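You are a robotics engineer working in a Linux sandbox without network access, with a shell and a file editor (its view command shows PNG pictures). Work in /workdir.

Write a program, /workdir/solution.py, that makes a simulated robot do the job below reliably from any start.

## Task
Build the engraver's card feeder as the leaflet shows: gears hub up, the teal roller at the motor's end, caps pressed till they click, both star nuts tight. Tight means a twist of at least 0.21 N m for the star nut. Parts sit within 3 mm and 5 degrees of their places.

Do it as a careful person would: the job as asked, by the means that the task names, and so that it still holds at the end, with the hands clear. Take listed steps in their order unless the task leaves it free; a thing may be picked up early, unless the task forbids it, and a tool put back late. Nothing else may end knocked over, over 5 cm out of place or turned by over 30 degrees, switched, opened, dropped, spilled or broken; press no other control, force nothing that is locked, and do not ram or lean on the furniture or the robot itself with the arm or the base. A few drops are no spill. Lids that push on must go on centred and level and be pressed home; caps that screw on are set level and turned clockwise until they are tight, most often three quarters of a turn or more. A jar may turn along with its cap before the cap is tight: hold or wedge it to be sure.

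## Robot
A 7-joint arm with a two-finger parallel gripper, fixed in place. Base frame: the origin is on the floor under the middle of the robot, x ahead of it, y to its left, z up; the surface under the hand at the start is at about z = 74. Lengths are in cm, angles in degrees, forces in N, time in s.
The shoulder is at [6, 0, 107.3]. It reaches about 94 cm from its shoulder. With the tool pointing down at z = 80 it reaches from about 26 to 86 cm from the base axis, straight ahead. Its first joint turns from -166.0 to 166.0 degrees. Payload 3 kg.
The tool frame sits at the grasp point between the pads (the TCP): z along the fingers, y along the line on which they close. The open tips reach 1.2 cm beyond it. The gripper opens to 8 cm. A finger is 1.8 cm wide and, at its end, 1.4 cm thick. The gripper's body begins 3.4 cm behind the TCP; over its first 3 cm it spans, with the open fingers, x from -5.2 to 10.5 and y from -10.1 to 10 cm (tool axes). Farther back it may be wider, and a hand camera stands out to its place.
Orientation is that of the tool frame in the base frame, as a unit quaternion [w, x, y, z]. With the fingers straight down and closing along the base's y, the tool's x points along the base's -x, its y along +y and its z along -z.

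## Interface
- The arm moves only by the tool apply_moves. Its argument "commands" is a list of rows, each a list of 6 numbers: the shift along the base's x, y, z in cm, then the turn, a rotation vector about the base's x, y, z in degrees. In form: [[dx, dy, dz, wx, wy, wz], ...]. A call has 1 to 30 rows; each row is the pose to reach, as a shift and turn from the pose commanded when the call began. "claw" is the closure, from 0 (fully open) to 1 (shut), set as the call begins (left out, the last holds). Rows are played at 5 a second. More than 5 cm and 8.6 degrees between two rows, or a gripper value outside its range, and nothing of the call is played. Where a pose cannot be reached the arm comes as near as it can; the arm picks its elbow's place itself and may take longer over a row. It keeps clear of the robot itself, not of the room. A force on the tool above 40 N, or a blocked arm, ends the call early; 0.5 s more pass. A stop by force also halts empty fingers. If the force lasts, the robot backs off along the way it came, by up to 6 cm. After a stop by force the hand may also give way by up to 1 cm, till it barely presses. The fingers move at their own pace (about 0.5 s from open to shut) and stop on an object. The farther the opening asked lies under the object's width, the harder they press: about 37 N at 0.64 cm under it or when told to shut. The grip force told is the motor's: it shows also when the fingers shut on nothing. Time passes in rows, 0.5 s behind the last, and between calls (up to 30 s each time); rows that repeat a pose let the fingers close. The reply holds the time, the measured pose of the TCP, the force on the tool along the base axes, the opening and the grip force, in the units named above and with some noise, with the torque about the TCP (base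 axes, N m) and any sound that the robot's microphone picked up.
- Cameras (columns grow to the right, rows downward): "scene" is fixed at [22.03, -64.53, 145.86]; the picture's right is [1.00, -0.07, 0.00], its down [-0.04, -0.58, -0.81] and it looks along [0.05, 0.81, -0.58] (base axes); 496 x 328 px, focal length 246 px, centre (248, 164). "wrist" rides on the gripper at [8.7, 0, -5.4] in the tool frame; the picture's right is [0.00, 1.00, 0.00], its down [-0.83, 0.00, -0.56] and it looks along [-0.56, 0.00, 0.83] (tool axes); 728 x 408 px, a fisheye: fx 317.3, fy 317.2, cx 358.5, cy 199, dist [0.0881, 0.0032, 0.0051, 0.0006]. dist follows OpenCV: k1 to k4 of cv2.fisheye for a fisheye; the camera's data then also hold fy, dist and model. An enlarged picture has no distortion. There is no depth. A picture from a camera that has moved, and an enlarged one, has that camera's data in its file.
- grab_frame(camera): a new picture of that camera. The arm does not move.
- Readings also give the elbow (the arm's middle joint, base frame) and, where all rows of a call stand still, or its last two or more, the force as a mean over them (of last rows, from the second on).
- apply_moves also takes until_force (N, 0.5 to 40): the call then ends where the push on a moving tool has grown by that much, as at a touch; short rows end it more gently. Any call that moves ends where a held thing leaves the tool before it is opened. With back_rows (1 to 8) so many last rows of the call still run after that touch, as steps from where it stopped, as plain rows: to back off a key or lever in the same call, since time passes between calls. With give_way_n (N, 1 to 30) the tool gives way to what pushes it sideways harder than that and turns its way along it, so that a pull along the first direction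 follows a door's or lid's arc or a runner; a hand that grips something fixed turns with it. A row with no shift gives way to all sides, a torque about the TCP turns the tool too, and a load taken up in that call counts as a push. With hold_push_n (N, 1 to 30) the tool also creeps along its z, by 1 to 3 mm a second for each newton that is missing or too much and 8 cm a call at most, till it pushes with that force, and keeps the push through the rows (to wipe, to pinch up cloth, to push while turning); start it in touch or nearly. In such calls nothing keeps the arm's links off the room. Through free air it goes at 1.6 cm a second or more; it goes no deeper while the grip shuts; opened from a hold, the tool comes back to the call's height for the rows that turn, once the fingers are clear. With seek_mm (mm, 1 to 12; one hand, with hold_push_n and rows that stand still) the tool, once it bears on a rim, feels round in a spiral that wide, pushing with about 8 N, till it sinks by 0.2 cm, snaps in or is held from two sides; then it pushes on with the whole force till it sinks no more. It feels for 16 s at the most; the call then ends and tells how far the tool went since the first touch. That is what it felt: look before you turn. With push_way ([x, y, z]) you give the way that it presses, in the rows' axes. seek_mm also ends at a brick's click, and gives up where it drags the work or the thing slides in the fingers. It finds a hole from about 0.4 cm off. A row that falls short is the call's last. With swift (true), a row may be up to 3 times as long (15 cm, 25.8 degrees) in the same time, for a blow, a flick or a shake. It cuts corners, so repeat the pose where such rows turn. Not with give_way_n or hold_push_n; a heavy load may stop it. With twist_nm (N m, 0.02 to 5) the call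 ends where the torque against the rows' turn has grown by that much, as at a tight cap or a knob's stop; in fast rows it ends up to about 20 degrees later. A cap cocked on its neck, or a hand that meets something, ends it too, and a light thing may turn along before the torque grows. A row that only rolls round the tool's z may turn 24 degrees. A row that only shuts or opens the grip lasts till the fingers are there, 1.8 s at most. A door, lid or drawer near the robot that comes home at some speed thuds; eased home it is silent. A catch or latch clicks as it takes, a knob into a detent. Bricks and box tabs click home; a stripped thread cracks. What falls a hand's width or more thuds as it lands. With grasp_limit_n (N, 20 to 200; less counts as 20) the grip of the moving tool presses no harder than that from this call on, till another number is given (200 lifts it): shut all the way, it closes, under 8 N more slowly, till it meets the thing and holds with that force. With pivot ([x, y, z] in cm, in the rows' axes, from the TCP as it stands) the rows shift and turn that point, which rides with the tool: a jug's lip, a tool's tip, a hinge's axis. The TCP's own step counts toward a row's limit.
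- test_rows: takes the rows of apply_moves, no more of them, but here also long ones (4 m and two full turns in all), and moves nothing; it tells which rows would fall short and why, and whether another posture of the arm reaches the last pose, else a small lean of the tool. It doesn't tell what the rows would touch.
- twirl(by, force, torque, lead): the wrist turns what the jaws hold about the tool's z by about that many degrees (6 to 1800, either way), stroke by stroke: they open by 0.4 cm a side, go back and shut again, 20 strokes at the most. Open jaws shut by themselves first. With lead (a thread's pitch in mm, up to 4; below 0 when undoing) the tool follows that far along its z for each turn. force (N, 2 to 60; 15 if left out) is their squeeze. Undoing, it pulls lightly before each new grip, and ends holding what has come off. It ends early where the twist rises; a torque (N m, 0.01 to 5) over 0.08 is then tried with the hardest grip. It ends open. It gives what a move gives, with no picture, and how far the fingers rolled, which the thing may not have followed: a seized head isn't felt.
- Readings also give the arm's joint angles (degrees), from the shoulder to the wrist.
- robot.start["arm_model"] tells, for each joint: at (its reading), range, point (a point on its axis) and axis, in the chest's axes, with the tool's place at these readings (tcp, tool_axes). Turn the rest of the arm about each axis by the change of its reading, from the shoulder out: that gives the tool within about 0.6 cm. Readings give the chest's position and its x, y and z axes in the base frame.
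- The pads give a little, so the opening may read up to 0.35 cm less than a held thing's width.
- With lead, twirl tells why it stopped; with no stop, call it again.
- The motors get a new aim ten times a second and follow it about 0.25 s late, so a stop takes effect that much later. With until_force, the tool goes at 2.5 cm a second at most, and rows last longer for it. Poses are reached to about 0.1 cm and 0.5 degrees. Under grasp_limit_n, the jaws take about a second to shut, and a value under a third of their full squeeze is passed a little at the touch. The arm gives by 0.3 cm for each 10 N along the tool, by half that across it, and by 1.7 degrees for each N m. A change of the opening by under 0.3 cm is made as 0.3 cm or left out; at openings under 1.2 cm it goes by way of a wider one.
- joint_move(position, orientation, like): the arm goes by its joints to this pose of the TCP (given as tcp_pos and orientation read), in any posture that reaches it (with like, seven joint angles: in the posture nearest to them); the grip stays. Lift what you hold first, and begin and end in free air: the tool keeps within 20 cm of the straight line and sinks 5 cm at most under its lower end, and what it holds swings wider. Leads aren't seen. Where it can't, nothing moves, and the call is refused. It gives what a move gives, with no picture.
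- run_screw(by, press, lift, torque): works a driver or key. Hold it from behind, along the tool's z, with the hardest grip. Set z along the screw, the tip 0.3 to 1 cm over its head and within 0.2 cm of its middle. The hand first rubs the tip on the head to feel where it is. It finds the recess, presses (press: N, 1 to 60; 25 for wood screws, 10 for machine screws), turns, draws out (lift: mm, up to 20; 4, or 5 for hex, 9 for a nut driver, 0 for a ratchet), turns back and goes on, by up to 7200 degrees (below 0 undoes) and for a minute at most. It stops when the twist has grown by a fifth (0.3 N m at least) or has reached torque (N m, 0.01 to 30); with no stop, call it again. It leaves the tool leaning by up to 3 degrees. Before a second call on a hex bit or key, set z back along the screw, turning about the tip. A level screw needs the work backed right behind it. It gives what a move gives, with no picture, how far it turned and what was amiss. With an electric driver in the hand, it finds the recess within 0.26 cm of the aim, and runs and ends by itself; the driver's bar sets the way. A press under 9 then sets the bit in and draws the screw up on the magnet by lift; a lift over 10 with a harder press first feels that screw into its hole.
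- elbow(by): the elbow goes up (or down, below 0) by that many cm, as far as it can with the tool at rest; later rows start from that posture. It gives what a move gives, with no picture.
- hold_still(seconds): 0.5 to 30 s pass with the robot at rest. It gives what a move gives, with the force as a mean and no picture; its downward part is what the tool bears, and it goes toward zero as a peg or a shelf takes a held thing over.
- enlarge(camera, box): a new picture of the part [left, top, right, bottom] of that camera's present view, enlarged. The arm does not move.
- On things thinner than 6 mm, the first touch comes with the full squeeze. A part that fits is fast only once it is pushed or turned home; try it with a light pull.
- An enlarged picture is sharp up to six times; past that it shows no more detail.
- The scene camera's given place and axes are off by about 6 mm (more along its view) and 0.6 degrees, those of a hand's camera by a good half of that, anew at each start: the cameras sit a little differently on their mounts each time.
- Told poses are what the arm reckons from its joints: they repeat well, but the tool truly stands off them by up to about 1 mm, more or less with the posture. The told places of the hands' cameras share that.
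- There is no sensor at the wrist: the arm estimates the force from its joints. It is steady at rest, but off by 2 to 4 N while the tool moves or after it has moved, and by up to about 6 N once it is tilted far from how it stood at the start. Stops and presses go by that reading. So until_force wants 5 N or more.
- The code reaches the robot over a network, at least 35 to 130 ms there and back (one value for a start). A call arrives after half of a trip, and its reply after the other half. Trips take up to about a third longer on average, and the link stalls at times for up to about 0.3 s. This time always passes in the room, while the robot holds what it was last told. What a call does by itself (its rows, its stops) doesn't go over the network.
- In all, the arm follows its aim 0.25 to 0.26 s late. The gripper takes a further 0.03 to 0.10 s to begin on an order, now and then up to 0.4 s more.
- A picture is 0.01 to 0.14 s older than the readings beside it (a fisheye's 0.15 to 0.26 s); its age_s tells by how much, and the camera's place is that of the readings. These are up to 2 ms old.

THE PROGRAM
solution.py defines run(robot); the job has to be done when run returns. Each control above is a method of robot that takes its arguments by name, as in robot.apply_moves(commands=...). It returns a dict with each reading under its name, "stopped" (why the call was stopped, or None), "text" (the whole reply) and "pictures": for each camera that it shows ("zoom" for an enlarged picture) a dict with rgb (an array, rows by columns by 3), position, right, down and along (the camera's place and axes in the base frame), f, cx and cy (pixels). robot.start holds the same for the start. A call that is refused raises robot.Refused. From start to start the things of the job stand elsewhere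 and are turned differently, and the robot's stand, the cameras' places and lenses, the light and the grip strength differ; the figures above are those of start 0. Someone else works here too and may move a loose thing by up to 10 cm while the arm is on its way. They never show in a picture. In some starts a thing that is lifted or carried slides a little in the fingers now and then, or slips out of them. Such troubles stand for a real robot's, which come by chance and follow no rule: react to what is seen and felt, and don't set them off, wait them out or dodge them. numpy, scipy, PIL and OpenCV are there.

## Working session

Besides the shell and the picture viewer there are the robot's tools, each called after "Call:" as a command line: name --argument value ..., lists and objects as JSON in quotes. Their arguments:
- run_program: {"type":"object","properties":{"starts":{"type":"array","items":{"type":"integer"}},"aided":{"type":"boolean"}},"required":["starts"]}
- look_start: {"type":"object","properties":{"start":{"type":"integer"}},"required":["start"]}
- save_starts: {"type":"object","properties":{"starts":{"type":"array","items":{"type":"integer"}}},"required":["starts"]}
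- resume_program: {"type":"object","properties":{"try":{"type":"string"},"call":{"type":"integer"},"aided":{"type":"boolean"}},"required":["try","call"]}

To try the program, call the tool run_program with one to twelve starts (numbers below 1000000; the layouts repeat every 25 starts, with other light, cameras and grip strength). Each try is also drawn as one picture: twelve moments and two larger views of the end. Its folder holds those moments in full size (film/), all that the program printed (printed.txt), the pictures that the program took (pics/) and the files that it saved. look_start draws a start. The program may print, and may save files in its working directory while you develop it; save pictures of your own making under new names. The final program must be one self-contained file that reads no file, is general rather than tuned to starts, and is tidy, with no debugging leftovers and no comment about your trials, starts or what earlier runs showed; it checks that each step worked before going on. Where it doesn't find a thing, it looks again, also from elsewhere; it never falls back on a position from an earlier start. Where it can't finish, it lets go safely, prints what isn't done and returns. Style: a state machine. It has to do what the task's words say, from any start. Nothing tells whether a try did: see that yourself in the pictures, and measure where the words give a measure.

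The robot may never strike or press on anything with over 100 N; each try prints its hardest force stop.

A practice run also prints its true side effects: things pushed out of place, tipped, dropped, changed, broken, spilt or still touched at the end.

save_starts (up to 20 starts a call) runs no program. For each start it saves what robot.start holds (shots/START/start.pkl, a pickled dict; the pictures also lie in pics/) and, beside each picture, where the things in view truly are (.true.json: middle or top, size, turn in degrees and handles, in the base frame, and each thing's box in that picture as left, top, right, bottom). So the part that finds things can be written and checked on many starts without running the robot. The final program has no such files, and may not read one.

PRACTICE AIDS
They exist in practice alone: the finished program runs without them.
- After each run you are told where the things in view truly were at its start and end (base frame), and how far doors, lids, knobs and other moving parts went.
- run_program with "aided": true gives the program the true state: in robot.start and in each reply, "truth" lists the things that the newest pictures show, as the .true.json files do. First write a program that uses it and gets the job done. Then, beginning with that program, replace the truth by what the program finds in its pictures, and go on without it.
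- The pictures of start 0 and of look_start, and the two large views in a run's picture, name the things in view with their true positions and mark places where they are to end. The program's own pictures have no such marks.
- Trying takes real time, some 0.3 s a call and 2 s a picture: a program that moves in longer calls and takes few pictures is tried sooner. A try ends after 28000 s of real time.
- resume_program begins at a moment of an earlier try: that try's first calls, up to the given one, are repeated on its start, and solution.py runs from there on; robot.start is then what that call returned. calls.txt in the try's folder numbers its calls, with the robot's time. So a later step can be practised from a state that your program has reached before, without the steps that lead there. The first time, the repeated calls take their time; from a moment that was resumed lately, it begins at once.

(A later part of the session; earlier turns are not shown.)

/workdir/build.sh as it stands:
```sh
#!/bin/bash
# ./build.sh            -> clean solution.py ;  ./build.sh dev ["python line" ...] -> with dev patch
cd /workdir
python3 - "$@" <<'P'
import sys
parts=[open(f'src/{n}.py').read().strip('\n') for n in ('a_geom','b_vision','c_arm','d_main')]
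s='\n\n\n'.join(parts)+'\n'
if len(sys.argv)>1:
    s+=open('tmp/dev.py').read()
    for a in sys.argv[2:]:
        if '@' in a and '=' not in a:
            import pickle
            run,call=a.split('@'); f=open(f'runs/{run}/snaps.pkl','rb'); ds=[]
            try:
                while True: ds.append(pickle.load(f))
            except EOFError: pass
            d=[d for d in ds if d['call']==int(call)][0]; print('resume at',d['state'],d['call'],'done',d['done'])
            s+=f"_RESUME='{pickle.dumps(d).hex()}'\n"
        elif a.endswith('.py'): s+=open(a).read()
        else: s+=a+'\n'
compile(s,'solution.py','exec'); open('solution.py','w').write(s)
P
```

```bash
cd /workdir && cat src/c_arm.py
```

```text
# ---------------------------------------------------------------- the hand and the room it needs

SHOULDER = np.array([6.0, 0.0, 107.3])
UPPER_ARM, FOREARM, FOREARM_CRANK = 32.66, 39.28, 12.1
WRIST_BACK, WRIST_ASIDE = 21.04, 8.8     # from the TCP
TIP = 1.2                        # finger tips beyond the TCP
PAD = 0.45                       # from the tips to where the pads bear on a part
FULL_OPENING = 8.0
APPROACH_GAP = 1.4               # by which the jaws are wider than a part that they come down round
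RELEASE_GAP = 0.6                # by which the jaws open to let go among the pins
TWISTS = (-125.0, 215.0)         # that the last joint allows
JIGGLE = [side * way for way in ring(0.2, 0, count=8)[0][:4] for side in (1, 1, 0, -1, -1)] + [np.zeros(3)]


def hand(place, heading, pitch=0.0, roll=0.0):
    """A tool pose with the fingers down. At heading 0 the camera is on the -x side; a positive pitch lifts it."""
    return upright(place, heading) @ pose(turn=(roll, 0, 0)) @ pose(turn=(0, 180 + pitch, 0))


def heading_of(tool):
    return np.degrees(np.arctan2(-tool[0, 1], tool[1, 1]))


def azimuth_of(place):
    return np.degrees(np.arctan2(place[1] - SHOULDER[1], place[0] - SHOULDER[0]))


def radius_of(place):
    return np.linalg.norm(place[:2] - SHOULDER[:2])


def polar(radius, azimuth, z):
    return np.r_[SHOULDER[:2] + radius * np.array([np.cos(np.radians(azimuth)), np.sin(np.radians(azimuth))]), z]


def twist_of(tool):
    """How far the hand is turned about its axis from where the camera is on the shoulder's side."""
    x, y, _ = (SHOULDER - place_of(tool)) @ tool[:3, :3]
    return wrapped(np.degrees(np.arctan2(y, x)) - np.mean(TWISTS)) + np.mean(TWISTS)


def wrist_of(tool):
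    """How far the wrist would be from the shoulder, and how far it would be bent."""
    x, y, z = (SHOULDER - place_of(tool)) @ tool[:3, :3]
    across, along = np.hypot(x, y) - WRIST_ASIDE, z + WRIST_BACK
    distance = np.hypot(across, along)
    to_elbow = np.arccos(min(1.0, (FOREARM ** 2 + distance ** 2 - UPPER_ARM ** 2) / (2 * FOREARM * distance)))
    return distance, np.degrees(np.arctan2(across, -along) - to_elbow) - FOREARM_CRANK


def overstretch(tool):
    return max(0.0, wrist_of(tool)[0] - (UPPER_ARM + FOREARM - 1.05))


def reachable(tool):
    wrist_free = wrist_of(tool)[1] > -24 and TWISTS[0] <= twist_of(tool) <= TWISTS[1]
    return wrist_free and not overstretch(tool) and radius_of(place_of(tool)) > 27


def drawn_in(tool):
    """The pose, moved toward the robot if it is too far out."""
    return shifted(tool, 1.05 * overstretch(tool) * unit((SHOULDER - place_of(tool)) * (1, 1, 0)))


@lru_cache(maxsize=None)
def fingers(opening):
    inner = opening / 2
    layers = ((0.93, 1.4, -0.9, TIP), (1.0, 2.0, -1.7, -0.9), (1.07, 2.65, -3.4, -1.7))
    boxes = [Box((-half, low, top), (half, low + thick, bottom))
             for half, thick, top, bottom in layers for low in (inner, -inner - thick)]
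    return Shape("fingers", "dark", 0, opening, boxes, [])


HAND_BODY = [Box((-2.2, -10.2, -6), (2.2, 10.2, -3.4)), Box((-3.2, -10.2, -13), (3.2, 10.2, -6)),
             Box((-5.2, -1.7, -13), (-2, 1.7, -4.3)), Box((2, -1.2, -13), (7.2, 1.2, -7.0)),
             Box((7.2, -2.2, -13), (11.2, 2.2, -4.8)), Box((-6, -6, -26), (6, 6, -13))]


def lift_needed(tool, solids, points, beside, below=0.2):
    """How far the tool must rise for boxes that ride with it to clear the points by these margins."""
    local, margin = mapped(inverse(tool), points), np.array([beside, beside, below])
    lift = 0.0
    for box in solids:
        high_enough = local[points[:, 2] > lowest(tool, [box]) - beside - below]
        enter, leave = slab_span(high_enough, -tool[2, :3], box.low - margin, box.high + margin)
        enter, leave = enter.max(1), leave.min(1)
        lift = leave[enter < leave].max(initial=lift)
    return lift


def lowest(tool, solids):
    """The height of the lowest corner of boxes that ride with the tool."""
    up = tool[2, :3]
    return tool[2, 3] + min(np.minimum(up * box.low, up * box.high).sum() for box in solids)


def step_to(start, end):
    """The shift and the turn from one pose to another, as a row."""
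    return np.r_[place_of(end) - place_of(start), turn_of(end @ inverse(start))]


def alike(first, second):
    step = step_to(first, second)
    return np.linalg.norm(step[:3]) < 1 and np.linalg.norm(step[3:]) < 25


def stepped(start, step):
    return pose(place_of(start) + step[:3], step[3:]) @ shifted(start, -place_of(start))


def between(start, end):
    """Poses on the way from start to end, which leads round the robot and within the wrist's range."""
    ends = np.array([(radius_of(place_of(p)), azimuth_of(place_of(p)), p[2, 3], twist_of(p)) for p in (start, end)])
    step = step_to(start, end)
    length = np.linalg.norm(step[:3]) / 1.5 + max(np.ptp(ends[:, 3]), np.linalg.norm(step[3:])) / 7
    for share in np.linspace(0, 1, int(length) + 2):
        radius, azimuth, z, twist = ends[0] + share * (ends[1] - ends[0])
        along = unit((1 - share) * start[:3, 2] + share * end[:3, 2])
        lean = np.degrees(np.arccos(np.clip(-along[2], -1, 1))) * unit(np.cross(along, (0, 0, 1)))
        tool = pose(polar(radius, azimuth, z), lean) @ hand((0, 0, 0), 0)
        yield tool @ pose(turn=(0, 0, twist_of(tool) - twist))


def in_steps(corners, step, turn_step=7.5):
    """Poses along the corners, without the first, evenly spaced by at most the two steps."""
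    legs = [step_to(a, b) for a, b in zip(corners, corners[1:])]
    marks = np.cumsum([0] + [max(np.linalg.norm(leg[:3]) / step, np.linalg.norm(leg[3:]) / turn_step, 1e-6) for leg in legs])
    spots = np.interp(np.linspace(0, marks[-1], int(np.ceil(marks[-1])) + 1)[1:-1], marks, np.arange(len(marks)))
    return [stepped(corners[int(spot)], spot % 1 * legs[int(spot)]) for spot in spots] + [corners[-1]]


class Arm:
    """The robot's controls, in terms of tool poses."""

    def __init__(self, robot):
        self.robot = robot
        self.sounds = []
        self.note(robot.start)
        self.aim = self.tool                    # the commanded pose, from which rows are counted
        self.lens = robot.start["pictures"]["wrist"]
        self.mount = inverse(self.tool) @ camera_pose(self.lens)
        self.mount_error = np.eye(4)

    def note(self, reply):
        if reply.get("heard"):
            self.sounds.append(reply["heard"])
        w, x, y, z = reply["orientation"]
        self.tool = pose(reply["tcp_pos"], Rotation.from_quat([x, y, z, w]).as_rotvec(degrees=True))
        self.opening = reply["width"]
        self.reply = reply
        self.steady = False

    def follow(self, path, **options):
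        """Plays the poses as rows. Tells whether the tool got to the last one."""
        for first in range(0, len(path), 22):
            chunk = path[first:first + 22]
            self.note(self.robot.apply_moves(commands=[step_to(self.aim, p).tolist() for p in chunk], **options))
            left = step_to(self.tool, chunk[-1])
            if self.reply["stopped"] or np.linalg.norm(left[:3]) > 1.5 or np.linalg.norm(left[3:]) > 3:
                self.aim = self.tool
                return False
            under_load = np.linalg.norm(self.reply["contact_force"]) > 5
            trust = 0.0 if under_load else 0.4 if np.linalg.norm(left[:3]) < 0.35 else 1.0
            self.aim = stepped(chunk[-1], -trust * left)
        return True

    def move(self, target, step=3.0, **options):
        return self.follow(in_steps([self.aim, target], step), **options)

    def lower(self, target, step):
        """Goes gently down to the target, and jiggles where something catches. Tells whether it got there."""
        for attempt in range(3):
            if attempt:
                level = raised(target, self.tool[2, 3] - target[2, 3] - 0.2)
                self.follow([shifted(level, offset) for offset in JIGGLE], until_force=18)
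            if self.move(target, step, until_force=8) or self.tool[2, 3] - target[2, 3] < 0.2:
                return True
        return False

    def jaws(self, opening, **options):
        self.follow([self.aim], claw=float(np.clip(1 - opening / FULL_OPENING, 0, 1)), **options)

    def empty(self):
        """Whether the jaws have shut on nothing."""
        return self.opening < 0.4

    def screw_down(self, depth, lead):
        """Runs the nut between the jaws so far down its thread, or till the twist rises, and leaves them open."""
        start, per_degree = place_of(self.aim), lead / 3600
        turned, needed = 0.0, depth / per_degree + 360
        while turned < needed - 30:
            self.note(self.robot.twirl(by=float(min(needed - turned, 720)), force=20, torque=0.2, lead=lead))
            self.aim = self.tool
            if self.reply["stopped"]:
                break
            turned += max(self.reply.get("fingers rolled", 0), 90)
            self.move(shifted(self.aim, start - (0, 0, min(depth, turned * per_degree)) - place_of(self.aim)), 0.3, until_force=10)

    def unwind(self):
        """Turns the last joint away from its limits."""
        angle = self.reply["joint angles"][-1]
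        self.move(self.aim @ pose(turn=(0, 0, np.clip(angle, -150, 60) - angle)))

    def elbow_swing(self):
        return abs(self.reply["joint angles"][2])

    def straighten(self):
        """Brings the elbow back over the line from the shoulder to the hand. The hand needs free air around it."""
        _, lean, _, bend, *_ = self.reply["joint angles"]
        like = [azimuth_of(place_of(self.tool)), lean, 0, bend, 0, 180 - lean - bend, -twist_of(self.tool)]
        self.note(self.robot.joint_move(position=self.reply["tcp_pos"], orientation=self.reply["orientation"],
                                        like=[float(angle) for angle in like]))
        self.aim = self.tool

    def aimed(self, point, distance, heading, pitch=0.0):
        """The tool pose that puts the point in the middle of the camera's view, at this distance."""
        tool = hand((0, 0, 0), heading, pitch)
        return shifted(tool, point - mapped(tool @ self.mount, (0, 0, distance)))

    def look(self, points, screens=()):
        """An enlarged picture that just takes in the points."""
        if not self.steady:
            self.note(self.robot.hold_still(seconds=0.5))
            self.steady = True
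        local = mapped(inverse(self.tool @ self.mount), points)
        flat = np.clip(local[:, :2] / np.maximum(local[:, 2:], 1.0), (-0.8, -0.75), (0.8, 0.75))
        middle, half = (flat.min(0) + flat.max(0)) / 2, max(0.55 * np.ptp(flat, axis=0).max(), 0.17)
        lens = self.lens
        matrix = np.array([[lens["f"], 0, lens["cx"]], [0, lens["fy"], lens["cy"]], [0, 0, 1]], float)
        ends = cv2.fisheye.distortPoints(np.array([[middle - (half, 0), middle + (half, 0)]]), matrix, np.array(lens["dist"], float))[0]
        row = np.clip(ends[:, 1].mean(), 10, lens["rgb"].shape[0] - 11)
        reply = self.robot.enlarge(camera="wrist", box=[int(ends[0, 0]), int(row - 8), int(ends[1, 0]), int(row + 8)])
        own = Thing(fingers(round(self.opening, 1)), self.tool)
        return View(reply["pictures"]["zoom"], self.mount_error, [own, *screens])


# ---------------------------------------------------------------- what is on the bench, and ways past it

@dataclass(eq=False)
class Hold:
    """A part between the jaws, and its pose in the tool's frame."""
    shape: Shape
    local: np.ndarray

    def solids(self, sway=0.0):
        """A box round the part, with room for it to swing between the pads by this angle."""
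        pads = pose((0, 0, TIP - PAD))
        corners = np.concatenate([mapped(pads @ pose(turn=(0, swing, 0)) @ inverse(pads) @ self.local, self.shape.skin)
                                  for swing in (-sway, sway)])
        return [Box(tuple(corners.min(0)), tuple(corners.max(0)))]

    def tool_for(self, at):
        return at @ inverse(self.local)

    def askew(self):
        """Whether the jaws are on the part's ends or corners, so that no pitch of the hand stands it up."""
        return abs(self.local[1, 2]) > 0.36

    def width(self):
        along = min(1.0, abs(self.local[1, 2])) * self.askew()
        return along * self.shape.height + np.sqrt(1 - along ** 2) * self.shape.width

    def gap(self):
        return round(self.width() + APPROACH_GAP, 1)

    def fits(self, opening):
        """Whether jaws that stop at this opening can have the part between them."""
        least = min(self.shape.width, 0.7 * self.shape.height) if self.askew() else self.width()
        return least - 0.4 < opening < self.width() + (0.6 if self.askew() else 0.25)

    def firm(self):
        """Whether the pads reach far enough round a part that lies on its side not to shoot it away."""
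        body, along = self.shape.solids[0], abs(self.local[1, 2])
        x, _, z = mapped(self.local, (0, 0, (body.bottom + body.top) / 2))
        half_contact = (body.top - body.bottom) / 2 if along < 0.2 else body.radius if along > 0.93 else 0.3
        return np.hypot(max(0.0, abs(x) - 0.55), max(0.0, z - 0.95)) <= half_contact - 0.25

    def swing(self):
        """The pitch of the hand at which the part is upright, if there is one."""
        swing = 0.0 if self.askew() else np.degrees(np.arctan2(self.local[0, 2], -self.local[2, 2]))
        return wrapped(swing - 15, 180 if self.shape.reversible else 360) + 15

    def square(self):
        """Whether the part sits straight enough to be fitted without a new grip."""
        return -30 < self.swing() < 40 and lean_of(self.local) > 135 and abs(self.local[1, 2]) < 0.1


def hold_in(tool, thing):
    """How the thing sits once the jaws have closed on it and drawn it to their middle."""
    local = inverse(tool) @ thing.pose
    spin = np.degrees(np.arctan2(-local[1, 0], local[1, 1]))
    local = local @ upright((0, 0, 0), wrapped(spin, 180) if thing.shape in PLATES else spin)
    local[1, 3] = -local[1, 2] * thing.shape.height / 2
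    return Hold(thing.shape, local)


def grasp_poses(thing, pitch, roll):
    """Tool poses with this lean that put the pads on the thing, and how far off its middle they are."""
    shape, body = thing.shape, thing.shape.solids[0]
    first_turn, offsets, on_pad = (0, 0, yaw_of(thing.pose)), (0.0, 0.45, -0.45), 0.0
    if shape in PLATES:
        first_turn, spacing, offsets = turn_of(thing.pose), 180, (2.8, -2.8, 7.9, -7.9)
    elif thing.on_its_side():
        first_turn = (0, 0, np.degrees(np.arctan2(thing.pose[1, 2], thing.pose[0, 2])))
        spacing, offsets = 22.5, (0.0, 0.4, -0.4, 0.8, -0.8, 1.2, -1.2)
    else:
        spacing = 60 if shape is STAR_NUT and not pitch else 10
        on_pad = 0.0 if thing.tipped() else -0.6 * np.sin(np.radians(pitch))
    middle = mapped(thing.pose, (0, 0, (body.bottom + body.top) / 2 if thing.tipped() else shape.grip_z + PAD))
    top = mapped(thing.pose, body.skin())[:, 2].max()
    floor = TABLE_Z if shape in PLATES else max(TABLE_Z, thing.skin()[:, 2].min() + 0.1)
    tips = [(on_pad, side * shape.width / 2, TIP) for side in (-1, 1)]
    for turn, offset in product(np.arange(0, 360, spacing), offsets):
        tool = pose(middle, first_turn) @ upright((0, 0, 0), turn) @ hand((offset, 0, 0), 0, pitch, roll)
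        tool = tool @ pose((-on_pad, 0, PAD - TIP))
        tool = raised(tool, max(0.0, floor + 0.2 - lowest(tool, fingers(shape.width + APPROACH_GAP).solids[:2])))
        if reachable(tool) and lowest(tool, HAND_BODY) > TABLE_Z + 0.6 and mapped(tool, tips)[:, 2].max() < top - 0.3:
            yield tool, offset


def drag_opening(shape):
    return 3.0 if shape in PLATES else 0.0


def awkwardness(tool):
    """Grows as the last joint nears its limits."""
    return ((twist_of(tool) - 40) / 200) ** 2 + max(0.0, abs(twist_of(tool) - 45) - 135) / 20


class Bench:
    def __init__(self):
        self.chassis = self.leaflet = self.rest = None
        self.table = None        # its colour in this light
        self.loose = []          # things that lie on the table
        self.fitted = []         # jobs whose parts sit on the chassis
        self.outline = None      # of the table's top
        self.bare = []           # places where a part can be set down
        self.misses = []         # tool poses in which a grasp has failed
        self.blanks = []         # poses in which a part was sought in vain

    def seat(self, job):
        return self.chassis.pose @ pose((job.x, job.y, job.z))

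    def on_chassis(self):
        return [Thing(job.shape, self.seat(job)) for job in self.fitted]

    def fixtures(self):
        return [thing for thing in (self.chassis, self.leaflet) if thing]

    def over_table(self, point):
        return cv2.pointPolygonTest(self.outline, (float(point[0]), float(point[1])), True) > 2.5

    def open_table(self, point):
        """Whether the point is well within the table's edge, and off the chassis, the leaflet and the rest."""
        x, y, _ = mapped(inverse(self.rest.pose), point) if self.rest else (np.inf,) * 3
        taken = abs(x) < 11 and -4.5 < y < 11 or any(len(nearby(thing.skin(), pose(point), 0.5)) for thing in self.fixtures())
        return not taken and self.over_table(point)

    def sought_in_vain(self, thing):
        return sum(apart(thing.pose, blank) < 1.5 for blank in self.blanks)

    def obstacles(self, but=None):
        things = self.fixtures() + ([self.rest] if self.rest else []) + self.on_chassis() + self.loose
        return np.concatenate([np.zeros((0, 3))] + [thing.skin() for thing in things if thing is not but])

    def route(self, start, end, solids, low, level):
        """Corners of a way from start to end that passes over whatever stands between.

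        Between very different leans, or if so told, the hand is levelled, which keeps the wrist from flipping.
        """
        points = self.obstacles()
        level = level or start[:3, 2] @ end[:3, 2] < np.cos(np.radians(35))
        stops = [start] + [hand(place_of(p), heading_of(p)) for p in (start, end) if level] + [end]
        way = [p for first, second in zip(stops, stops[1:]) for p in between(first, second)]
        if low:
            way = [raised(p, min(start[2, 3], end[2, 3]) - p[2, 3]) for p in way]
        way[1:-1] = map(drawn_in, way[1:-1])
        lifts = np.array([max(lift_needed(p, solids, nearby(points, p), 1.2, 0.55), TABLE_Z + 1 - lowest(p, solids)) for p in way])
        lifts[[0, -1]] = np.maximum(lifts[[0, -1]], (start[2, 3] - way[0][2, 3], end[2, 3] - way[-1][2, 3]))
        steps = np.abs(np.arange(len(way))[:, None] - np.arange(len(way)))
        lifts = (lifts - 1.5 * np.maximum(steps - 1, 0)).max(1)
        return [start] + [raised(p, lift) for p, lift in zip(way, lifts)] + [end]

    def grasps(self, thing, shift=(0, 0, 0)):
        """Tool poses in which the jaws can take the thing where it lies, or would after a shift, the best first.

        A tipped part is best taken with the hand pitched so that it can then be turned upright.
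        One that has rolled against something is taken askew, to be moved into the open.
        """
        tipped = thing.tipped()
        points = nearby(self.obstacles(thing), shifted(thing.pose, shift), 28)
        thing = Thing(thing.shape, shifted(thing.pose, shift))
        pitches = (-28, -21, -14, -7, 0, 14, 28, 45) if tipped else (0, -7, 7, -14, 14, -21, 21, -28, 28, 36, 42, 48, 54)
        options = []
        for roll, pitch in product((0, 10, -10, 20, -20), pitches):
            for tool, offset in grasp_poses(thing, pitch, roll):
                hold = hold_in(tool, thing)
                solids = fingers(hold.gap()).solids + HAND_BODY
                if thing.on_its_side() and not hold.firm() or lift_needed(tool, solids, points, 0.05):
                    continue
                room = next((m for m in (1.2, 0.8, 0.5, 0.25) if not lift_needed(tool, solids, points, m)), 0)
                cost = abs(hold.swing() - 15 * tipped) / (3 if tipped else 7)
                if hold.askew():
                    cost = 27 - 5 * abs(hold.local[1, 2]) + abs(pitch) / 7
                behind_fingers = hold.local[0, 3] < -5
                cost += abs(offset) / 3 + 5 * behind_fingers if thing.shape in PLATES else (4 if tipped else 12) * offset ** 2
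                cost += abs(roll) / 2 + 4 * sum(alike(tool, miss) for miss in self.misses)
                options.append((cost + awkwardness(tool) - 2 * room, tool))
            if len(options) > (12 if tipped or thing.shape in PLATES else 36) * (1 + len(self.misses)):
                break
        return [tool for _, tool in sorted(options, key=lambda option: option[0])]

    def best_grasp(self, job, thing):
        """If possible one from which the part can go straight onto its pin. None if it cannot be taken."""
        grasps = self.grasps(thing)
        direct = (tool for tool in grasps[:8] if self.placing(job, hold_in(tool, thing)) is not None)
        return next(direct, grasps[0] if grasps else None)

    def drag_way(self, thing):
        """Tool poses along which the finger tips can draw a thing to where there is room to grip it, or None."""
        if thing.on_its_side():
            return None
        shape, yaw = thing.shape, yaw_of(thing.pose)
        points = nearby(self.obstacles(thing), thing.pose, 36)
        solids, body = fingers(drag_opening(shape)).solids + HAND_BODY, [shape.solids[0].core()]
        offsets, sides = ((0, 2.8, -2.8), (90, -90)) if shape in PLATES else ((0,), range(0, 360, 15))
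        for length, turn in product((4, 8, 12), range(0, 360, 15)):
            shifts = np.outer(np.arange(0, length + 0.1, 0.5), upright((0, 0, 0), yaw + turn)[:3, 0])
            blocked = any(lift_needed(shifted(thing.pose, shift), body, points, -0.1, -0.25) for shift in shifts[2:])
            if blocked or not all(map(self.over_table, thing.skin() + shifts[-1])):
                continue
            tops = [mapped(thing.pose, (offset, 0, shape.height * (not thing.tipped()))) for offset in offsets]
            tools = (hand(top, yaw + side, pitch) @ pose((0, 0, -TIP)) for pitch, top, side in product((0, 15, -15, 30), tops, sides))
            ways = ([shifted(tool, shift) for shift in shifts] for tool in tools)
            way = next((way for way in ways if all(reachable(p) and not lift_needed(p, solids, points, 0.25, 0.1) for p in way)), None)
            if way and self.grasps(thing, 0.7 * shifts[-1]):
                return way
        return None

    def placing(self, job, hold, heading=None):
        """The best pose for the held part on its pin, as near to its seat as the hand allows, or None.

        If the hand's heading is given, a pose that keeps it is preferred.
        """
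        if not hold.square() or job.shape is STAR_NUT and abs(hold.swing()) > 2.5:
            return None
        seat = self.seat(job)
        points = nearby(self.obstacles(), seat)
        solids = fingers(round(job.shape.width + RELEASE_GAP, 1)).solids + HAND_BODY
        highest = 0.0 if job.shape in (CAP, STAR_NUT) else job.pin_top - job.z - 0.45
        if job.shape in PLATES:
            highest = min(highest, BACK_TOP - job.z - 0.8)
        options = []
        for turn in range(0, 360, job.shape.period if job.shape in PLATES else 5):
            at = seat @ upright((0, 0, 0), turn)
            tool = hold.tool_for(at)
            if reachable(tool) and reachable(raised(tool, 8)):
                cost = awkwardness(tool) + 0.3 * (heading is not None and abs(wrapped(heading_of(tool) - heading)) > 12)
                for room in (0.6, 0.4, 0.25, 0.12):
                    lift = lift_needed(tool, solids, points, room)
                    options += [(cost + 0.3 * lift + 0.25 / room, raised(at, lift))] if lift <= highest else []
        return min(options, key=lambda option: option[0])[1] if options else None

    def over(self, point, opening, heading):
        """An upright tool pose with the finger tips at the point, with room around it and near this heading."""
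        points = nearby(self.obstacles(), pose(point))
        solids = fingers(opening).solids + HAND_BODY

        def cost(tool):
            turn = abs(wrapped(heading_of(tool) - heading))
            return 20 * lift_needed(tool, solids, points, 0.5, 0.0) + 3 * awkwardness(tool) + turn / 200

        return min((hand(point + (0, 0, TIP), heading + turn) for turn in range(0, 360, 10)), key=cost)

    def parking(self, hold, near):
        """A tool pose that sets the held part down on bare table, or None.

        The part is stood upright if the hand can be pitched so far, and else laid on its side.
        The hand leans away from the robot for this, which keeps the forearm high over the table.
        """
        solids = fingers(hold.gap()).solids + HAND_BODY

        def fall(pitch):
            tool = hand((0, 0, 0), 0, pitch)
            return max(0.0, mapped(tool @ hold.local, hold.shape.skin)[:, 2].min() - lowest(tool, solids) + 0.15)

        def cost(pitch):
            tilt = abs(hold.swing() - pitch)
            return min(tilt / 25, 1.5 + abs(tilt - 90) / 10) + 2 * fall(pitch)

        pitch = min(range(-30, 62), key=cost)
        points = self.obstacles()
        for room, spot in product((6.0, 2.0), sorted(self.bare, key=lambda spot: np.linalg.norm(spot - near))):
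            for twist in (0, 20, -20, 40, -40):
                tool = hand((0, 0, 0), azimuth_of(spot) + twist, pitch)
                part = Thing(hold.shape, tool @ hold.local)
                tool = shifted(tool, spot - (*part.middle()[:2], part.skin()[:, 2].min() - fall(pitch) - 0.05))
                around = nearby(points, tool, 35)
                crowded = lift_needed(tool, hold.solids(), around, room, room) or lift_needed(tool, solids, around, 2.0, 2.0)
                if reachable(tool) and not crowded and all(map(self.over_table, mapped(tool @ hold.local, hold.shape.skin))):
                    return tool
        return None


def nearby(points, at, reach=22.0):
    return points[np.linalg.norm(points[:, :2] - at[:2, 3], axis=1) < reach]
```

```bash
cd /workdir && cat src/b_vision.py
```

```text
# ---------------------------------------------------------------- pictures and model fitting

def camera_pose(picture):
    axes = np.array([picture["right"], picture["down"], picture["along"]], float).T
    return pose(picture["position"], Rotation.from_matrix(axes).as_rotvec(degrees=True))


class View:
    """An enlarged wrist picture, where it was taken from, and the things known to stand in the way."""

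    def __init__(self, picture, mount_error=np.eye(4), screens=()):
        self.picture, self.rgb = picture, np.ascontiguousarray(picture["rgb"])
        self.smooth = cv2.GaussianBlur(self.rgb.astype(np.float32), (0, 0), 0.9)
        self.focal, self.centre = picture["f"], np.array([picture["cx"], picture["cy"]])
        self.told = camera_pose(picture)
        self.pose = self.told @ mount_error
        self.screens = list(screens)

    def coarse(self, point, scale):
        """The same view with at most so many pixels per cm at the point."""
        shrink = min(1.0, scale / self.scale(point))
        cx, cy = (self.centre + 0.5) * shrink - 0.5
        picture = dict(self.picture, f=self.focal * shrink, cx=cx, cy=cy,
                       rgb=cv2.resize(self.rgb, None, fx=shrink, fy=shrink, interpolation=cv2.INTER_AREA))
        return View(picture, inverse(self.told) @ self.pose, self.screens)

    def pixels(self, points):
        local = mapped(inverse(self.pose), points)
        return self.centre + self.focal * local[..., :2] / np.maximum(local[..., 2:], 0.1)

    def inside(self, pixels, margin=4):
        return ((pixels > margin) & (pixels < np.array(self.rgb.shape[1::-1]) - 1 - margin)).all(-1)

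    def sees(self, points):
        return self.inside(self.pixels(points)) & ~screened(place_of(self.pose), points, self.screens)

    def scale(self, point):
        """Pixels per cm at this point."""
        return self.focal / max(1.0, mapped(inverse(self.pose), point)[2])

    def colours(self, points):
        pixels = self.pixels(points)
        column, row = np.round(pixels[self.inside(pixels)]).astype(int).T
        return self.smooth[row, column]

    def area(self):
        """The middle and the half width of the part of the table that is in view."""
        size = np.array(self.rgb.shape[1::-1])
        ray = self.pose[:3, :3] @ np.r_[(size / 2 - self.centre) / self.focal, 1]
        depth = (TABLE_Z - self.pose[2, 3]) / ray[2]
        return place_of(self.pose) + 1.3 * depth * ray, 0.75 * depth * size.max() / self.focal

    def edges(self, shape, at):
        """The edge points that would show if the shape stood there, with tangents, in its own frame."""
        eye = mapped(inverse(at), place_of(self.pose))
        points, tangents = shape.edges(eye)
        seen = np.flatnonzero(~hidden(eye, points, shape.solids) & self.sees(mapped(at, points)))
        if shape.even:
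            cells = np.floor(self.pixels(mapped(at, points[seen])) / (0.14 * self.scale(place_of(at))))
            seen = seen[np.unique(cells @ (1, 4096), return_index=True)[1]]
        return points[seen], tangents[seen]

    def normals(self, at, points, tangents):
        pixels = self.pixels(mapped(at, points))
        along = unit(self.pixels(mapped(at, points + 0.01 * tangents)) - pixels)
        return pixels, np.stack([-along[..., 1], along[..., 0]], -1)

    def find_edges(self, pixels, normals, reach):
        """How far along each normal the most likely edge lies, and how distinct it is (0 to 1)."""
        steps = np.arange(-reach - 1, reach + 1.01, 0.5)
        along = np.c_[normals[:, 1], -normals[:, 0]]
        profile = 0
        for aside in (-1.5, 0, 1.5):
            spots = ((pixels + aside * along)[:, None] + steps[:, None] * normals[:, None]).astype(np.float32)
            profile = profile + cv2.remap(self.smooth, spots, None, cv2.INTER_CUBIC, borderMode=cv2.BORDER_REPLICATE) / 3
        slope = np.linalg.norm(profile[:, 2:] - profile[:, :-2], axis=2)
        before, here, after, steps = slope[:, :-2], slope[:, 1:-1], slope[:, 2:], steps[2:-2]
        merit = np.sqrt(here) * (here > before) * (here >= after) * np.exp(-(steps / reach) ** 2)
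        best = np.arange(len(pixels)), merit.argmax(1)
        bend = np.minimum(before[best] - 2 * here[best] + after[best], -1e-6)
        offset = steps[best[1]] + np.clip(0.25 * (before[best] - after[best]) / bend, -0.5, 0.5)
        return offset, np.clip((here[best] - 1.5) / 4, 0, 1) * (merit[best] > 0)

    @lru_cache(maxsize=4)
    def slopes(self, sigma):
        image = cv2.GaussianBlur(self.smooth, (0, 0), sigma)
        return [cv2.Sobel(image, -1, *order) * (sigma / 8) for order in ((1, 0), (0, 1))]

    def best_shift(self, shape, at, shifts, blur):
        """Which of the shifts (base axes) lays the shape's edges best on those of the picture blurred by so many cm.

        Gives the merit and the shifted pose.
        """
        points, tangents = self.edges(shape, at)
        normals = self.normals(at, points, tangents)[1]
        right, down = self.slopes(max(1.0, round(2 * blur * self.scale(place_of(at))) / 2))
        pixels = self.pixels(mapped(at, points) + shifts[:, None])
        column, row = np.moveaxis(np.clip(np.round(pixels), 0, np.array(self.rgb.shape[1::-1]) - 1).astype(int), -1, 0)
        across = np.linalg.norm(right[row, column] * normals[:, :1] + down[row, column] * normals[:, 1:], axis=-1)
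        merits = (np.sqrt(across) * self.inside(pixels)).sum(1) / max(len(points), 30)
        return merits.max(), shifted(at, shifts[merits.argmax()])

    def search(self, shape, starts, plane, span, step, spread, tries=3):
        """The best fit from any of the starts, each shifted by up to span within the plane of two axes."""
        ranked = [self.best_shift(shape, at, grid(span, step) @ plane, 0.6 * step) for at in starts]
        best = Thing(shape, starts[0], 0.0)
        for _, at in sorted(ranked, key=lambda pair: -pair[0])[:tries]:
            at = self.best_shift(shape, at, grid(step, step / 3) @ plane, 0.2 * step)[1]
            best = max(best, self.fit(shape, at, spread, 0.6 * step), key=lambda thing: thing.score)
            if best.score > 0.85:
                break
        return best

    def fit(self, shape, start, spread, reach=0.2):
        """Moves the shape from start onto the picture's edges, which are sought within reach (cm).

        spread tells how far it may shift along and turn about its own axes. The score of the
        result is the share of its edges that were found in their places.
        """
        at, score = start, 0.0
        stiffness = np.diag(1 / np.array(spread, float) ** 2)
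        widest = max(3.0, reach * self.scale(place_of(start)))
        for window in list(np.geomspace(widest, 3, 5)) + [3, 3]:
            points, tangents = self.edges(shape, at)
            if len(points) < 20:
                return Thing(shape, start, 0.0)
            pixels, normals = self.normals(at, points, tangents)
            offset, weight = self.find_edges(pixels, normals, window)
            score = float(np.mean(weight * (np.abs(offset) < 1.2)))
            nudges = [at @ pose(step[:3], step[3:]) for step in 0.01 * np.eye(6)]
            effect = np.array([((self.pixels(mapped(n, points)) - pixels) * normals).sum(1) / 0.01 for n in nudges])
            so_far = inverse(start) @ at
            pull = stiffness @ np.r_[place_of(so_far), turn_of(so_far)]
            step = np.zeros(6)
            for _ in range(8):
                trust = weight / (1 + ((offset - step @ effect) / max(0.4, window / 4)) ** 2)
                step = np.linalg.solve((effect * trust) @ effect.T + stiffness, (effect * trust) @ offset - pull)
            at = at @ pose(step[:3], step[3:])
        return Thing(shape, at, score)


LEVEL = np.eye(3)[:2]


def grid(span, step):
    ticks = np.arange(-round(span / step), round(span / step) + 1) * step
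    return np.stack(np.meshgrid(ticks, ticks), -1).reshape(-1, 2)


def solve_mount_error(views, fits):
    """The camera's error on its mount that makes the chassis stand still and level in all the views."""
    seen = [inverse(view.pose) @ thing.pose for view, thing in zip(views, fits)]

    def misfit(values):
        mount, chassis = pose(values[:3], values[3:6]), fits[0].pose @ pose(values[6:9], values[9:])
        errors = [inverse(chassis) @ view.told @ mount @ local for view, local in zip(views, seen)]
        return np.concatenate([np.r_[place_of(e) / 0.03, turn_of(e) / 0.07] for e in errors]
                              + [values[:6] / 0.35, np.degrees(chassis[:2, 2]) / 0.1, [(chassis[2, 3] - TABLE_Z) / 0.035]])

    values = least_squares(misfit, np.zeros(12), loss="soft_l1", f_scale=2.0).x
    return pose(values[:3], values[3:6]), fits[0].pose @ pose(values[6:9], values[9:])


# ---------------------------------------------------------------- finding things by their colours

# from hue, to hue, least saturation
HUES = {"red": (345, 369, 0.3), "orange": (9, 27, 0.38), "yellow": (41, 78, 0.33), "green": (85, 154, 0.17),
        "teal": (154, 193, 0.33), "navy": (205, 250, 0.44)}
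TABLE_RGB = np.array([118.0, 134.0, 158.0])


def colour_masks(rgb, table):
    """Which pixels have each of the kit's colours, once the light is evened out by the table's colour in it."""
    gain = ((rgb + 2.0) / (table + 2.0)).astype(np.float32)
    hue, saturation, _ = cv2.split(cv2.cvtColor(gain * TABLE_RGB.astype(np.float32), cv2.COLOR_RGB2HSV))
    masks = {name: ((hue - low) % 360 < high - low) & (saturation > least) & (gain.max(-1) > 0.25)
             for name, (low, high, least) in HUES.items()}
    plain = ~np.any(list(masks.values()), 0)
    bluish = gain[..., 2] > 0.85 * gain[..., 0]
    masks["table"] = plain & bluish & (gain[..., 1] > 0.4)
    masks["dark"] = plain & (gain[..., 1] < 0.6)
    masks["pale"] = plain & ~masks["dark"] & (~bluish | (rgb.max(-1) > 250))
    masks["metal"] = plain & (bluish | (saturation < 0.3))
    return masks


class TopView:
    """Pictures redrawn as a plan of the level plane at height z."""

    def __init__(self, views, middle, half, cell, z):
        self.cell, self.z = cell, z
        self.origin = np.array(middle[:2], float) - half
        ticks = np.arange(0, 2 * half, cell)
        points = np.stack(np.broadcast_arrays(self.origin[0] + ticks, self.origin[1] + ticks[:, None], z), -1)
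        self.rgb = np.zeros(points.shape, np.uint8)
        nearest = np.full(points.shape[:2], np.inf)
        for view in views:
            coarse = points[::4, ::4]
            seen = view.sees(coarse.reshape(-1, 3)).reshape(coarse.shape[:2]).astype(np.uint8)
            seen = cv2.resize(seen, None, fx=4, fy=4, interpolation=cv2.INTER_NEAREST)[:len(ticks), :len(ticks)]
            pixels = view.pixels(points).astype(np.float32)
            off_centre = np.where(seen, np.abs(pixels[..., 0] - view.centre[0]), 1e6)
            better = off_centre < nearest
            image = cv2.GaussianBlur(view.rgb, (0, 0), max(0.6, 0.6 * cell * view.scale((*middle[:2], z))))
            self.rgb[better] = cv2.remap(image, pixels, None, cv2.INTER_LINEAR, borderMode=cv2.BORDER_REPLICATE)[better]
            nearest[better] = off_centre[better]
        self.seen = nearest < 1e6

    @cached_property
    def ground(self):
        """The plan without its small things."""
        small = cv2.resize(self.rgb, None, fx=self.cell / 0.8, fy=self.cell / 0.8, interpolation=cv2.INTER_AREA)
        return cv2.resize(cv2.medianBlur(small, 11), self.rgb.shape[1::-1])

    def masks(self, table):
        return {name: mask & self.seen for name, mask in colour_masks(self.rgb, table).items()}

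    def place(self, row, column):
        return np.r_[self.origin + self.cell * np.array([column, row]), self.z]

    def share(self, mask, inner, outer):
        """How much of a ring around each cell the mask covers."""
        ticks = np.arange(-int(outer / self.cell), int(outer / self.cell) + 1) * self.cell
        distance = np.hypot(ticks, ticks[:, None])
        kernel = ((distance >= inner) & (distance <= outer)).astype(np.float32)
        return cv2.filter2D(mask.astype(np.float32), -1, kernel / kernel.sum())

    def patches(self, mask, radius):
        """The middle cells of the mask's patches of about this radius."""
        merit = self.share(mask, 0, radius + 0.2) - self.share(mask, radius + 0.8, radius + 1.6)
        merit = cv2.GaussianBlur(merit, (0, 0), 0.3 / self.cell)
        return (merit == cv2.dilate(merit, np.ones((int(2 / self.cell) | 1,) * 2))) & (merit > 0.17)

    def match(self, pattern, yaws):
        """Where a pattern of weighted fields (mask, rectangles, weight) fits best, and how well (up to 1)."""
        reach = max(np.hypot(max(abs(r[0]), abs(r[1])), max(abs(r[2]), abs(r[3]))) for _, rs, _ in pattern for r in rs)
        ticks = np.arange(-int(reach / self.cell), int(reach / self.cell) + 1) * self.cell
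        offsets = np.stack(np.broadcast_arrays(ticks, ticks[:, None], 0.0), -1)
        best = -np.inf, None
        for yaw in yaws:
            x, y, _ = np.moveaxis(mapped(upright((0, 0, 0), -yaw), offsets), -1, 0)
            merit = 0
            for mask, rectangles, weight in pattern:
                kernel = np.any([(x >= x0) & (x <= x1) & (y >= y0) & (y <= y1) for x0, x1, y0, y1 in rectangles], 0)
                merit = merit + cv2.filter2D(mask.astype(np.float32), -1, (weight * kernel / kernel.sum()).astype(np.float32),
                                             borderType=cv2.BORDER_CONSTANT)
            peak = np.unravel_index(merit.argmax(), merit.shape)
            if merit[peak] > best[0]:
                best = merit[peak], upright(self.place(*peak), yaw)
        return best[1], best[0] / sum(max(weight, 0) for _, _, weight in pattern)

    def match_finely(self, pattern, first_yaw, last_yaw):
        rough, _ = self.match(pattern, np.arange(first_yaw, last_yaw, 6))
        return self.match(pattern, yaw_of(rough) + np.arange(-4, 5, 1))


def border(half_x, half_y, gap, width):
    x0, y0, x1, y1 = half_x + gap, half_y + gap, half_x + gap + width, half_y + gap + width
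    return [(-x1, -x0, -y1, y1), (x0, x1, -y1, y1), (-x1, x1, -y1, -y0), (-x1, x1, y0, y1)]


def spot_chassis(view):
    """The place in the view that looks most like the outline of the chassis with its dark motor."""
    plan = TopView([view], *view.area(), 0.4, TABLE_Z + 1.2)
    shade = np.log(plan.rgb.astype(np.float32) + 10)
    step = cv2.morphologyEx(shade, cv2.MORPH_GRADIENT, np.ones((3, 3))).max(-1)
    edges = np.clip(step / 0.09 - 0.3, 0, 1) * plan.seen
    dark = plan.rgb[..., 1] < 0.5 * cv2.dilate(plan.ground[..., 1], np.ones((15, 15)))
    motor = (MOTOR.low[0], MOTOR.high[0], MOTOR.low[1], MOTOR.high[1])
    pattern = [(edges, border(11, 6.2, -0.25, 0.5), 1.0), (edges, border(11, 6.2, 1.6, 1.0), -0.5),
               (edges, [(-1, 8, 3.5, 5)], -0.2), (dark & plan.seen, [motor], 0.3)]
    at, merit = plan.match_finely(pattern, 0, 360)
    return Thing(CHASSIS, raised(at, TABLE_Z - plan.z), merit)


def find_chassis(views):
    """The chassis and the colour of the table around it, or None."""
    for spot, view in sorted(((spot_chassis(view), view) for view in views), key=lambda pair: -pair[0].score):
        for turn in (0, 180):
            fit = fit_flat(view, CHASSIS, spot.pose @ upright((0, 0, 0), turn), (1, 1, 0.5, 0.5, 0.5, 5))
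            if fit.score > 0.6:
                around = np.concatenate([points for points, _ in rectangle(16, 11, 0)])
                return fit, np.median(view.colours(mapped(fit.pose, around)), 0)
    return None


def spot_leaflet(views, table, middle):
    """Roughly where the leaflet stands: near this place, facing the robot."""
    plan = TopView(views, middle, 45, 0.5, TABLE_Z + 0.7)
    bare = plan.masks(table)["table"]
    pattern = [(plan.seen & ~bare, [(0, 2.5, -21, 21)], 1.0), (bare, [(-2.5, -0.2, -21, 21)], 1.0),
               (bare, [(-1, 2.5, -26, -23)], 0.5), (bare, [(-1, 2.5, 23, 26)], 0.5)]
    at, merit = plan.match_finely(pattern, azimuth_of(middle) - 40, azimuth_of(middle) + 41)
    return Thing(LEAFLET, raised(at, TABLE_Z - plan.z) @ LEAFLET_STANCE, merit)


def fit_leaflet(view, near):
    foot = upright((*near[:2, 3], TABLE_Z), yaw_of(near))
    starts = [foot @ upright((0, aside, 0), turn) @ LEAFLET_STANCE for aside in (0, -6, 6) for turn in (0, -1, 1, -2, 2)]
    return view.search(LEAFLET, starts, LEVEL, 3.3, 0.3, (0.3, 1, 0.3, 1, 1, 1), tries=6)


def spot_plate(plan, table, shape):
    mask, half = plan.masks(table)[shape.colour], shape.width / 2
    if mask.sum() * plan.cell ** 2 < 8 * shape.width:
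        return None
    pattern = [(mask, [(-10.2, 10.2, -half, half)], 1.0), (mask, border(10.2, half, 0.2, 1.2), -1.0)]
    at, merit = plan.match_finely(pattern, 0, 180)
    return Thing(shape, raised(at, -shape.height), merit) if merit > 0.5 else None


def fit_flat(view, shape, near, spread):
    """Fits a large thing that lies level within about 1.5 cm and 4 degrees of a pose."""
    starts = [near @ upright((0, 0, 0), turn) for turn in np.arange(-4, 4.1, 0.8)]
    return view.search(shape, starts, LEVEL, 1.6, 0.16, spread, tries=6)


def best_view(views, thing):
    return max(views, key=lambda view: view.sees(thing.skin()).mean() * view.scale(thing.middle()) ** 0.1)


def fit_aslant(view, shape, near):
    """Fits a plate that lies on other things, with its middle near that of the pose."""
    starts = [near @ upright((0, 0, 0), turn) @ pose(turn=(0, pitch, 0)) @ pose(turn=(roll, 0, 0))
              for turn, pitch, roll in product(range(-6, 7, 3), range(-25, 26, 5), range(-36, 37, 12))]
    return view.search(shape, starts, LEVEL, 1.5, 0.5, (1, 1, 1, 10, 5, 5), tries=10)


def find_plate(views, table, shape, middle, half, sought):
    """The deck or the bar, whichever way round it lies. If it is sought, it is found even where it has fallen."""
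    def spots(heights):
        for height in heights:
            spot = spot_plate(TopView(views, middle, half, 0.4, TABLE_Z + height + shape.height), table, shape)
            for turn in range(0, shape.period, 180) if spot else ():
                yield best_view(views, spot), spot.pose @ upright((0, 0, 0), turn)

    found = [fit_flat(view, shape, near, (1, 1, 0.1, 0.3, 0.3, 5)) for view, near in spots((REST.height, 0.0))]
    if sought and all(thing.score < 0.95 for thing in found):
        found += [fit_aslant(view, shape, near) for view, near in spots((1.0, 2.5, 4.0, 6.0, 8.0))]
    for thing in found:
        thing.pose[2, 3] = max(thing.pose[2, 3], TABLE_Z)
    return max((thing for thing in found if thing.score > 0.7), key=lambda thing: thing.score, default=None)


def colour_share(view, table, thing):
    """How much of the side of the thing that faces the camera has the colour it should have."""
    body = thing.shape.solids[0]
    points = np.concatenate([ring(0.85 * body.radius, z)[0] for z in (body.bottom, body.top)])
    colours = view.colours(mapped(thing.pose, points))
    return float(np.mean(colour_masks(colours[None], table)[thing.shape.colour])) if len(colours) else 0.0


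def fit_standing(view, shape, place, span=1.0):
    """Fits a small part that stands upright near this place."""
    starts = [upright(place, yaw) for yaw in np.arange(0, shape.period or 1, 10)]
    fit = view.search(shape, starts, LEVEL, span, 0.14, (1, 1, 0.07, 0.1, 0.1, 10 if shape.period else 0.01), tries=1)
    return replace(fit, score=min(1.0, fit.score / (1 - shape.faint)))


def bore_evidence(view, shape, at):
    """Above 0 if the part's bore shows where it would in this pose, below 0 if it does not."""
    points, tangents = view.edges(shape, at)
    bore = np.linalg.norm(points[:, :2], axis=1) < 0.5
    if not bore.any():
        return 0.0
    offset, weight = view.find_edges(*view.normals(at, points[bore], tangents[bore]), 3)
    return float(np.mean(weight * (np.abs(offset) < 1.2))) - 0.5


def fit_tipped(view, shape, place):
    """Fits a small part that lies on its side or on its head near this place."""
    model = replace(shape, creases=shape.creases + shape.teeth, rounds=shape.rounds or shape.solids, even=True)
    view = view.coarse(place, 15 if shape.teeth else 30)
    laid = pose((0, 0, shape.width / 2), (0, 90, 0)) @ pose((0, 0, -shape.height / 2))
    lying = [upright(place + (*offset, 0), yaw) @ laid @ upright((0, 0, 0), spin)
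             for offset in product((-0.6, 0.6), repeat=2)
             for yaw in range(0, 180 if shape.reversible else 360, 10) for spin in np.arange(0, shape.period or 1, 20)]
    fits = [view.search(model, lying, LEVEL, 0.75, 0.15, (0.1, 0.3, 1, 8, 2, 10 if shape.period else 0.01), tries=12)]
    if not shape.reversible:
        other_way = fits[0].pose @ pose((0, 0, shape.solids[0].bottom + shape.solids[0].top), (180, 0, 0))
        fits[0].pose = max(fits[0].pose, other_way, key=lambda at: bore_evidence(view, shape, at))
        inverted = pose(place + (0, 0, shape.height), (0, 180, 0))
        starts = [inverted @ upright((0, 0, 0), yaw) for yaw in np.arange(0, shape.period or 1, 10)]
        fits.append(view.search(model, starts, LEVEL, 1.0, 0.14, (1, 1, 0.1, 0.5, 0.5, 10 if shape.period else 0.01), tries=1))
        for fit in fits:
            fit.score += 0.1 * bore_evidence(view, shape, fit.pose)
    return replace(max(fits, key=lambda thing: thing.score), shape=shape)


def credible(view, table, fits):
    """Those of the fits that show enough of their edges, have the right colour and have room where they are."""
    for thing in fits:
        thing.score *= min(1.0, colour_share(view, table, thing) / 0.6)
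        least_score, least_seen = (0.63, 0.7) if thing.tipped() else (0.72, 0.5)
        well_seen = thing.score > least_score and view.sees(thing.skin() + (0, 0, 0.15)).mean() > least_seen
        if well_seen and not any(map(thing.overlaps, view.screens)):
            yield thing


def find_small_parts(view, table, middle, half, sought):
    """The small parts on the table. Where sought(shape, place) says so, they are found even if they have tipped over."""
    plan = TopView([view], middle, half, 0.15, TABLE_Z + 1.2)
    light = plan.ground[..., 1:2] * (table / table[1]).astype(np.float32)
    masks = plan.masks(light)
    masks["metal"] &= np.abs(np.log((plan.rgb + 2.0) / (plan.ground + 2.0))).max(-1) > 0.18
    on_table = plan.share(plan.masks(table)["table"], 2.0, 4.0) > 0.3
    found = []
    for shape in sorted(SMALL_PARTS, key=lambda shape: shape.colour == "metal"):
        for row, column in np.argwhere(plan.patches(masks[shape.colour], shape.width / 2)):
            spot = np.r_[plan.place(row, column)[:2], TABLE_Z]
            known = any(apart(pose(spot), thing.pose) < 1.5 and thing.score > 0.9 for thing in found)
            if known or not (on_table[row, column] or sought(shape, spot)):
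                continue
            fits = [fit_standing(view, shape, spot)]
            if (fits[0].score < 0.9 or shape is CAP) and sought(shape, spot):
                fits += [fit_standing(view, shape, spot, 2.0), fit_tipped(view, shape, spot)]
            found += credible(view, light[row, column], fits)
    return distinct(found)


def find_on_top(view, table, middle, half, shape, base):
    """Small parts of this shape that have fallen onto the flat tops of another thing."""
    spots = mapped(base.pose, [(x, y, box.high[2]) for box in base.shape.solids if isinstance(box, Box)
                               for x in np.arange(box.low[0] + 0.9, box.high[0], 1.8)
                               for y in np.arange(box.low[1] + 0.9, box.high[1], 1.8)])
    found = []
    for spot in spots[np.abs(spots[:, :2] - middle[:2]).max(1) < half]:
        probe = Thing(shape, pose(spot))
        if view.sees(probe.skin()).mean() > 0.4 and colour_share(view, table, probe) > 0.15:
            found += credible(view, table, [fit_standing(view, shape, spot), fit_tipped(view, shape, spot)])
    return [thing for thing in found if thing.score > 0.72]


def map_table(views, table):
    """The outline of the table's top, and places within easy reach where it is bare."""
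    plan = TopView(views, *WORK_AREA, 1.0, TABLE_Z)
    disc = cv2.getStructuringElement(cv2.MORPH_ELLIPSE, (9, 9))
    mask = plan.masks(table)["table"].astype(np.uint8)
    _, labels, sizes, _ = cv2.connectedComponentsWithStats(cv2.erode(mask, np.ones((3, 3))))
    bare = cv2.erode(mask, disc) * (labels > 0) * (sizes[labels, cv2.CC_STAT_AREA] > 400)
    corners = cv2.convexHull(cv2.findNonZero(cv2.dilate(bare, disc)))[:, 0] + plan.origin
    spots = [plan.place(*(3 * cell)) for cell in np.argwhere(bare[::3, ::3])]
    return corners.astype(np.float32), [spot for spot in spots if 36 < radius_of(spot) < 64]


def distinct(things):
    """The best seen of the things that share a place. A toothed outline says little of which end is up."""
    kept = []
    for thing in sorted(things, key=lambda thing: 0.1 * bool(thing.shape.teeth and thing.tipped()) - thing.score):
        if all(np.linalg.norm(thing.middle() - other.middle()) > max(1.3, other.shape.width / 2 + 0.4) for other in kept):
            kept.append(thing)
    return kept


def fit_on_pin(view, shape, seat, highest):
    """Fits a part that may sit anywhere on its pin, from its seat up to so far above it."""
    spread = (0.05, 0.05, 0.3, 8 if shape is DECK else 2, 2, 1 if shape in PLATES else 10 if shape.period else 0.01)
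    turns = ([(droop, 0, 0) for droop in (0, 4, 8, 12)] if shape is DECK else
             [(0, 0, yaw) for yaw in range(0, 60, 10)] if shape is STAR_NUT else [(0, 0, 0)])
    pivot = pose((0, 1.3 if shape is DECK else 0, 0))
    best = Thing(shape, seat, 0.0)
    for lift in np.arange(0, highest, 0.25):
        fits = [view.fit(shape, raised(seat, lift) @ pivot @ pose(turn=turn) @ inverse(pivot), spread, 0.15) for turn in turns]
        fits = [fit for fit in fits if apart(fit.pose, seat) < 0.3]
        best = max([best] + fits, key=lambda thing: thing.score)
        if best.score > 0.75:
            break
    return best


def fit_held(view, shape, expected):
    """Fits the part between the jaws, where it may have slid or swung. Its y axis is the one they close along."""
    spread = (0.5, 0.04, 0.5, 0.3, 5, 0.5 if shape in PLATES else 8 if shape.period else 0.01)
    middle = pose((0, 0, shape.height / 2))
    starts = [expected @ middle @ pose(turn=(0, swing, 0)) @ inverse(middle) for swing in np.arange(-30, 31, 2.5)]
    best = view.fit(shape, expected, spread, 0.3 if shape in PLATES else 0.12)
    for step in (0.08, 0.25, 0.5) if shape in PLATES else (0.08, 0.16):
        if best.score < 0.85:
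            slid = view.search(shape, starts, expected[:3, [0, 2]].T, 1.0, step, spread, tries=5)
            best = max(best, slid, view.fit(shape, slid.pose, spread, 0.3), key=lambda thing: thing.score)
    return best
```

```bash
cd /workdir && ./build.sh && awk '{ if (length($0)>135) print FILENAME": "FNR": "length($0) }' solution.py; python3 -m pyflakes solution.py 2>&1 | head; tail -5 solution.py; df -h /workdir | tail -1; du -sh runs; cat tmp/sum.sh
```

```text
solution.py: 1048: 136
solution.py: 1458: 136
solution.py: 1756: 136
python3.13: No module named pyflakes
        print("Not done: " + ", ".join(map(str, self.todo)) + "." if self.todo else "The card feeder is built.")


def run(robot):
    Builder(robot).run()
/dev/vda        252G  9.0G   73G  12% /
7.3G	runs
#!/bin/bash
for d in $(ls -dv /workdir/runs/$1_start*); do echo "== $(basename $d) $(grep -o "hardest press[^}]*" $d/log.txt | tail -1)"; grep -h '^##\|^Giving' $d/log.txt | grep -v "^## tippedX\|missing {} extra {}" | sed -E 's/(CHO SEARCH@[0-9]+ ){3,}/CHO SEARCH... /g; s/CHO LOC GRA CAR ALI THR REL CHE/fit/; s/CHO LOC GRA CAR/take/g; s/(SET_DOWN@[0-9]+) SEARCH@[0-9]+/\1/g' | cut -c4-330; done
```

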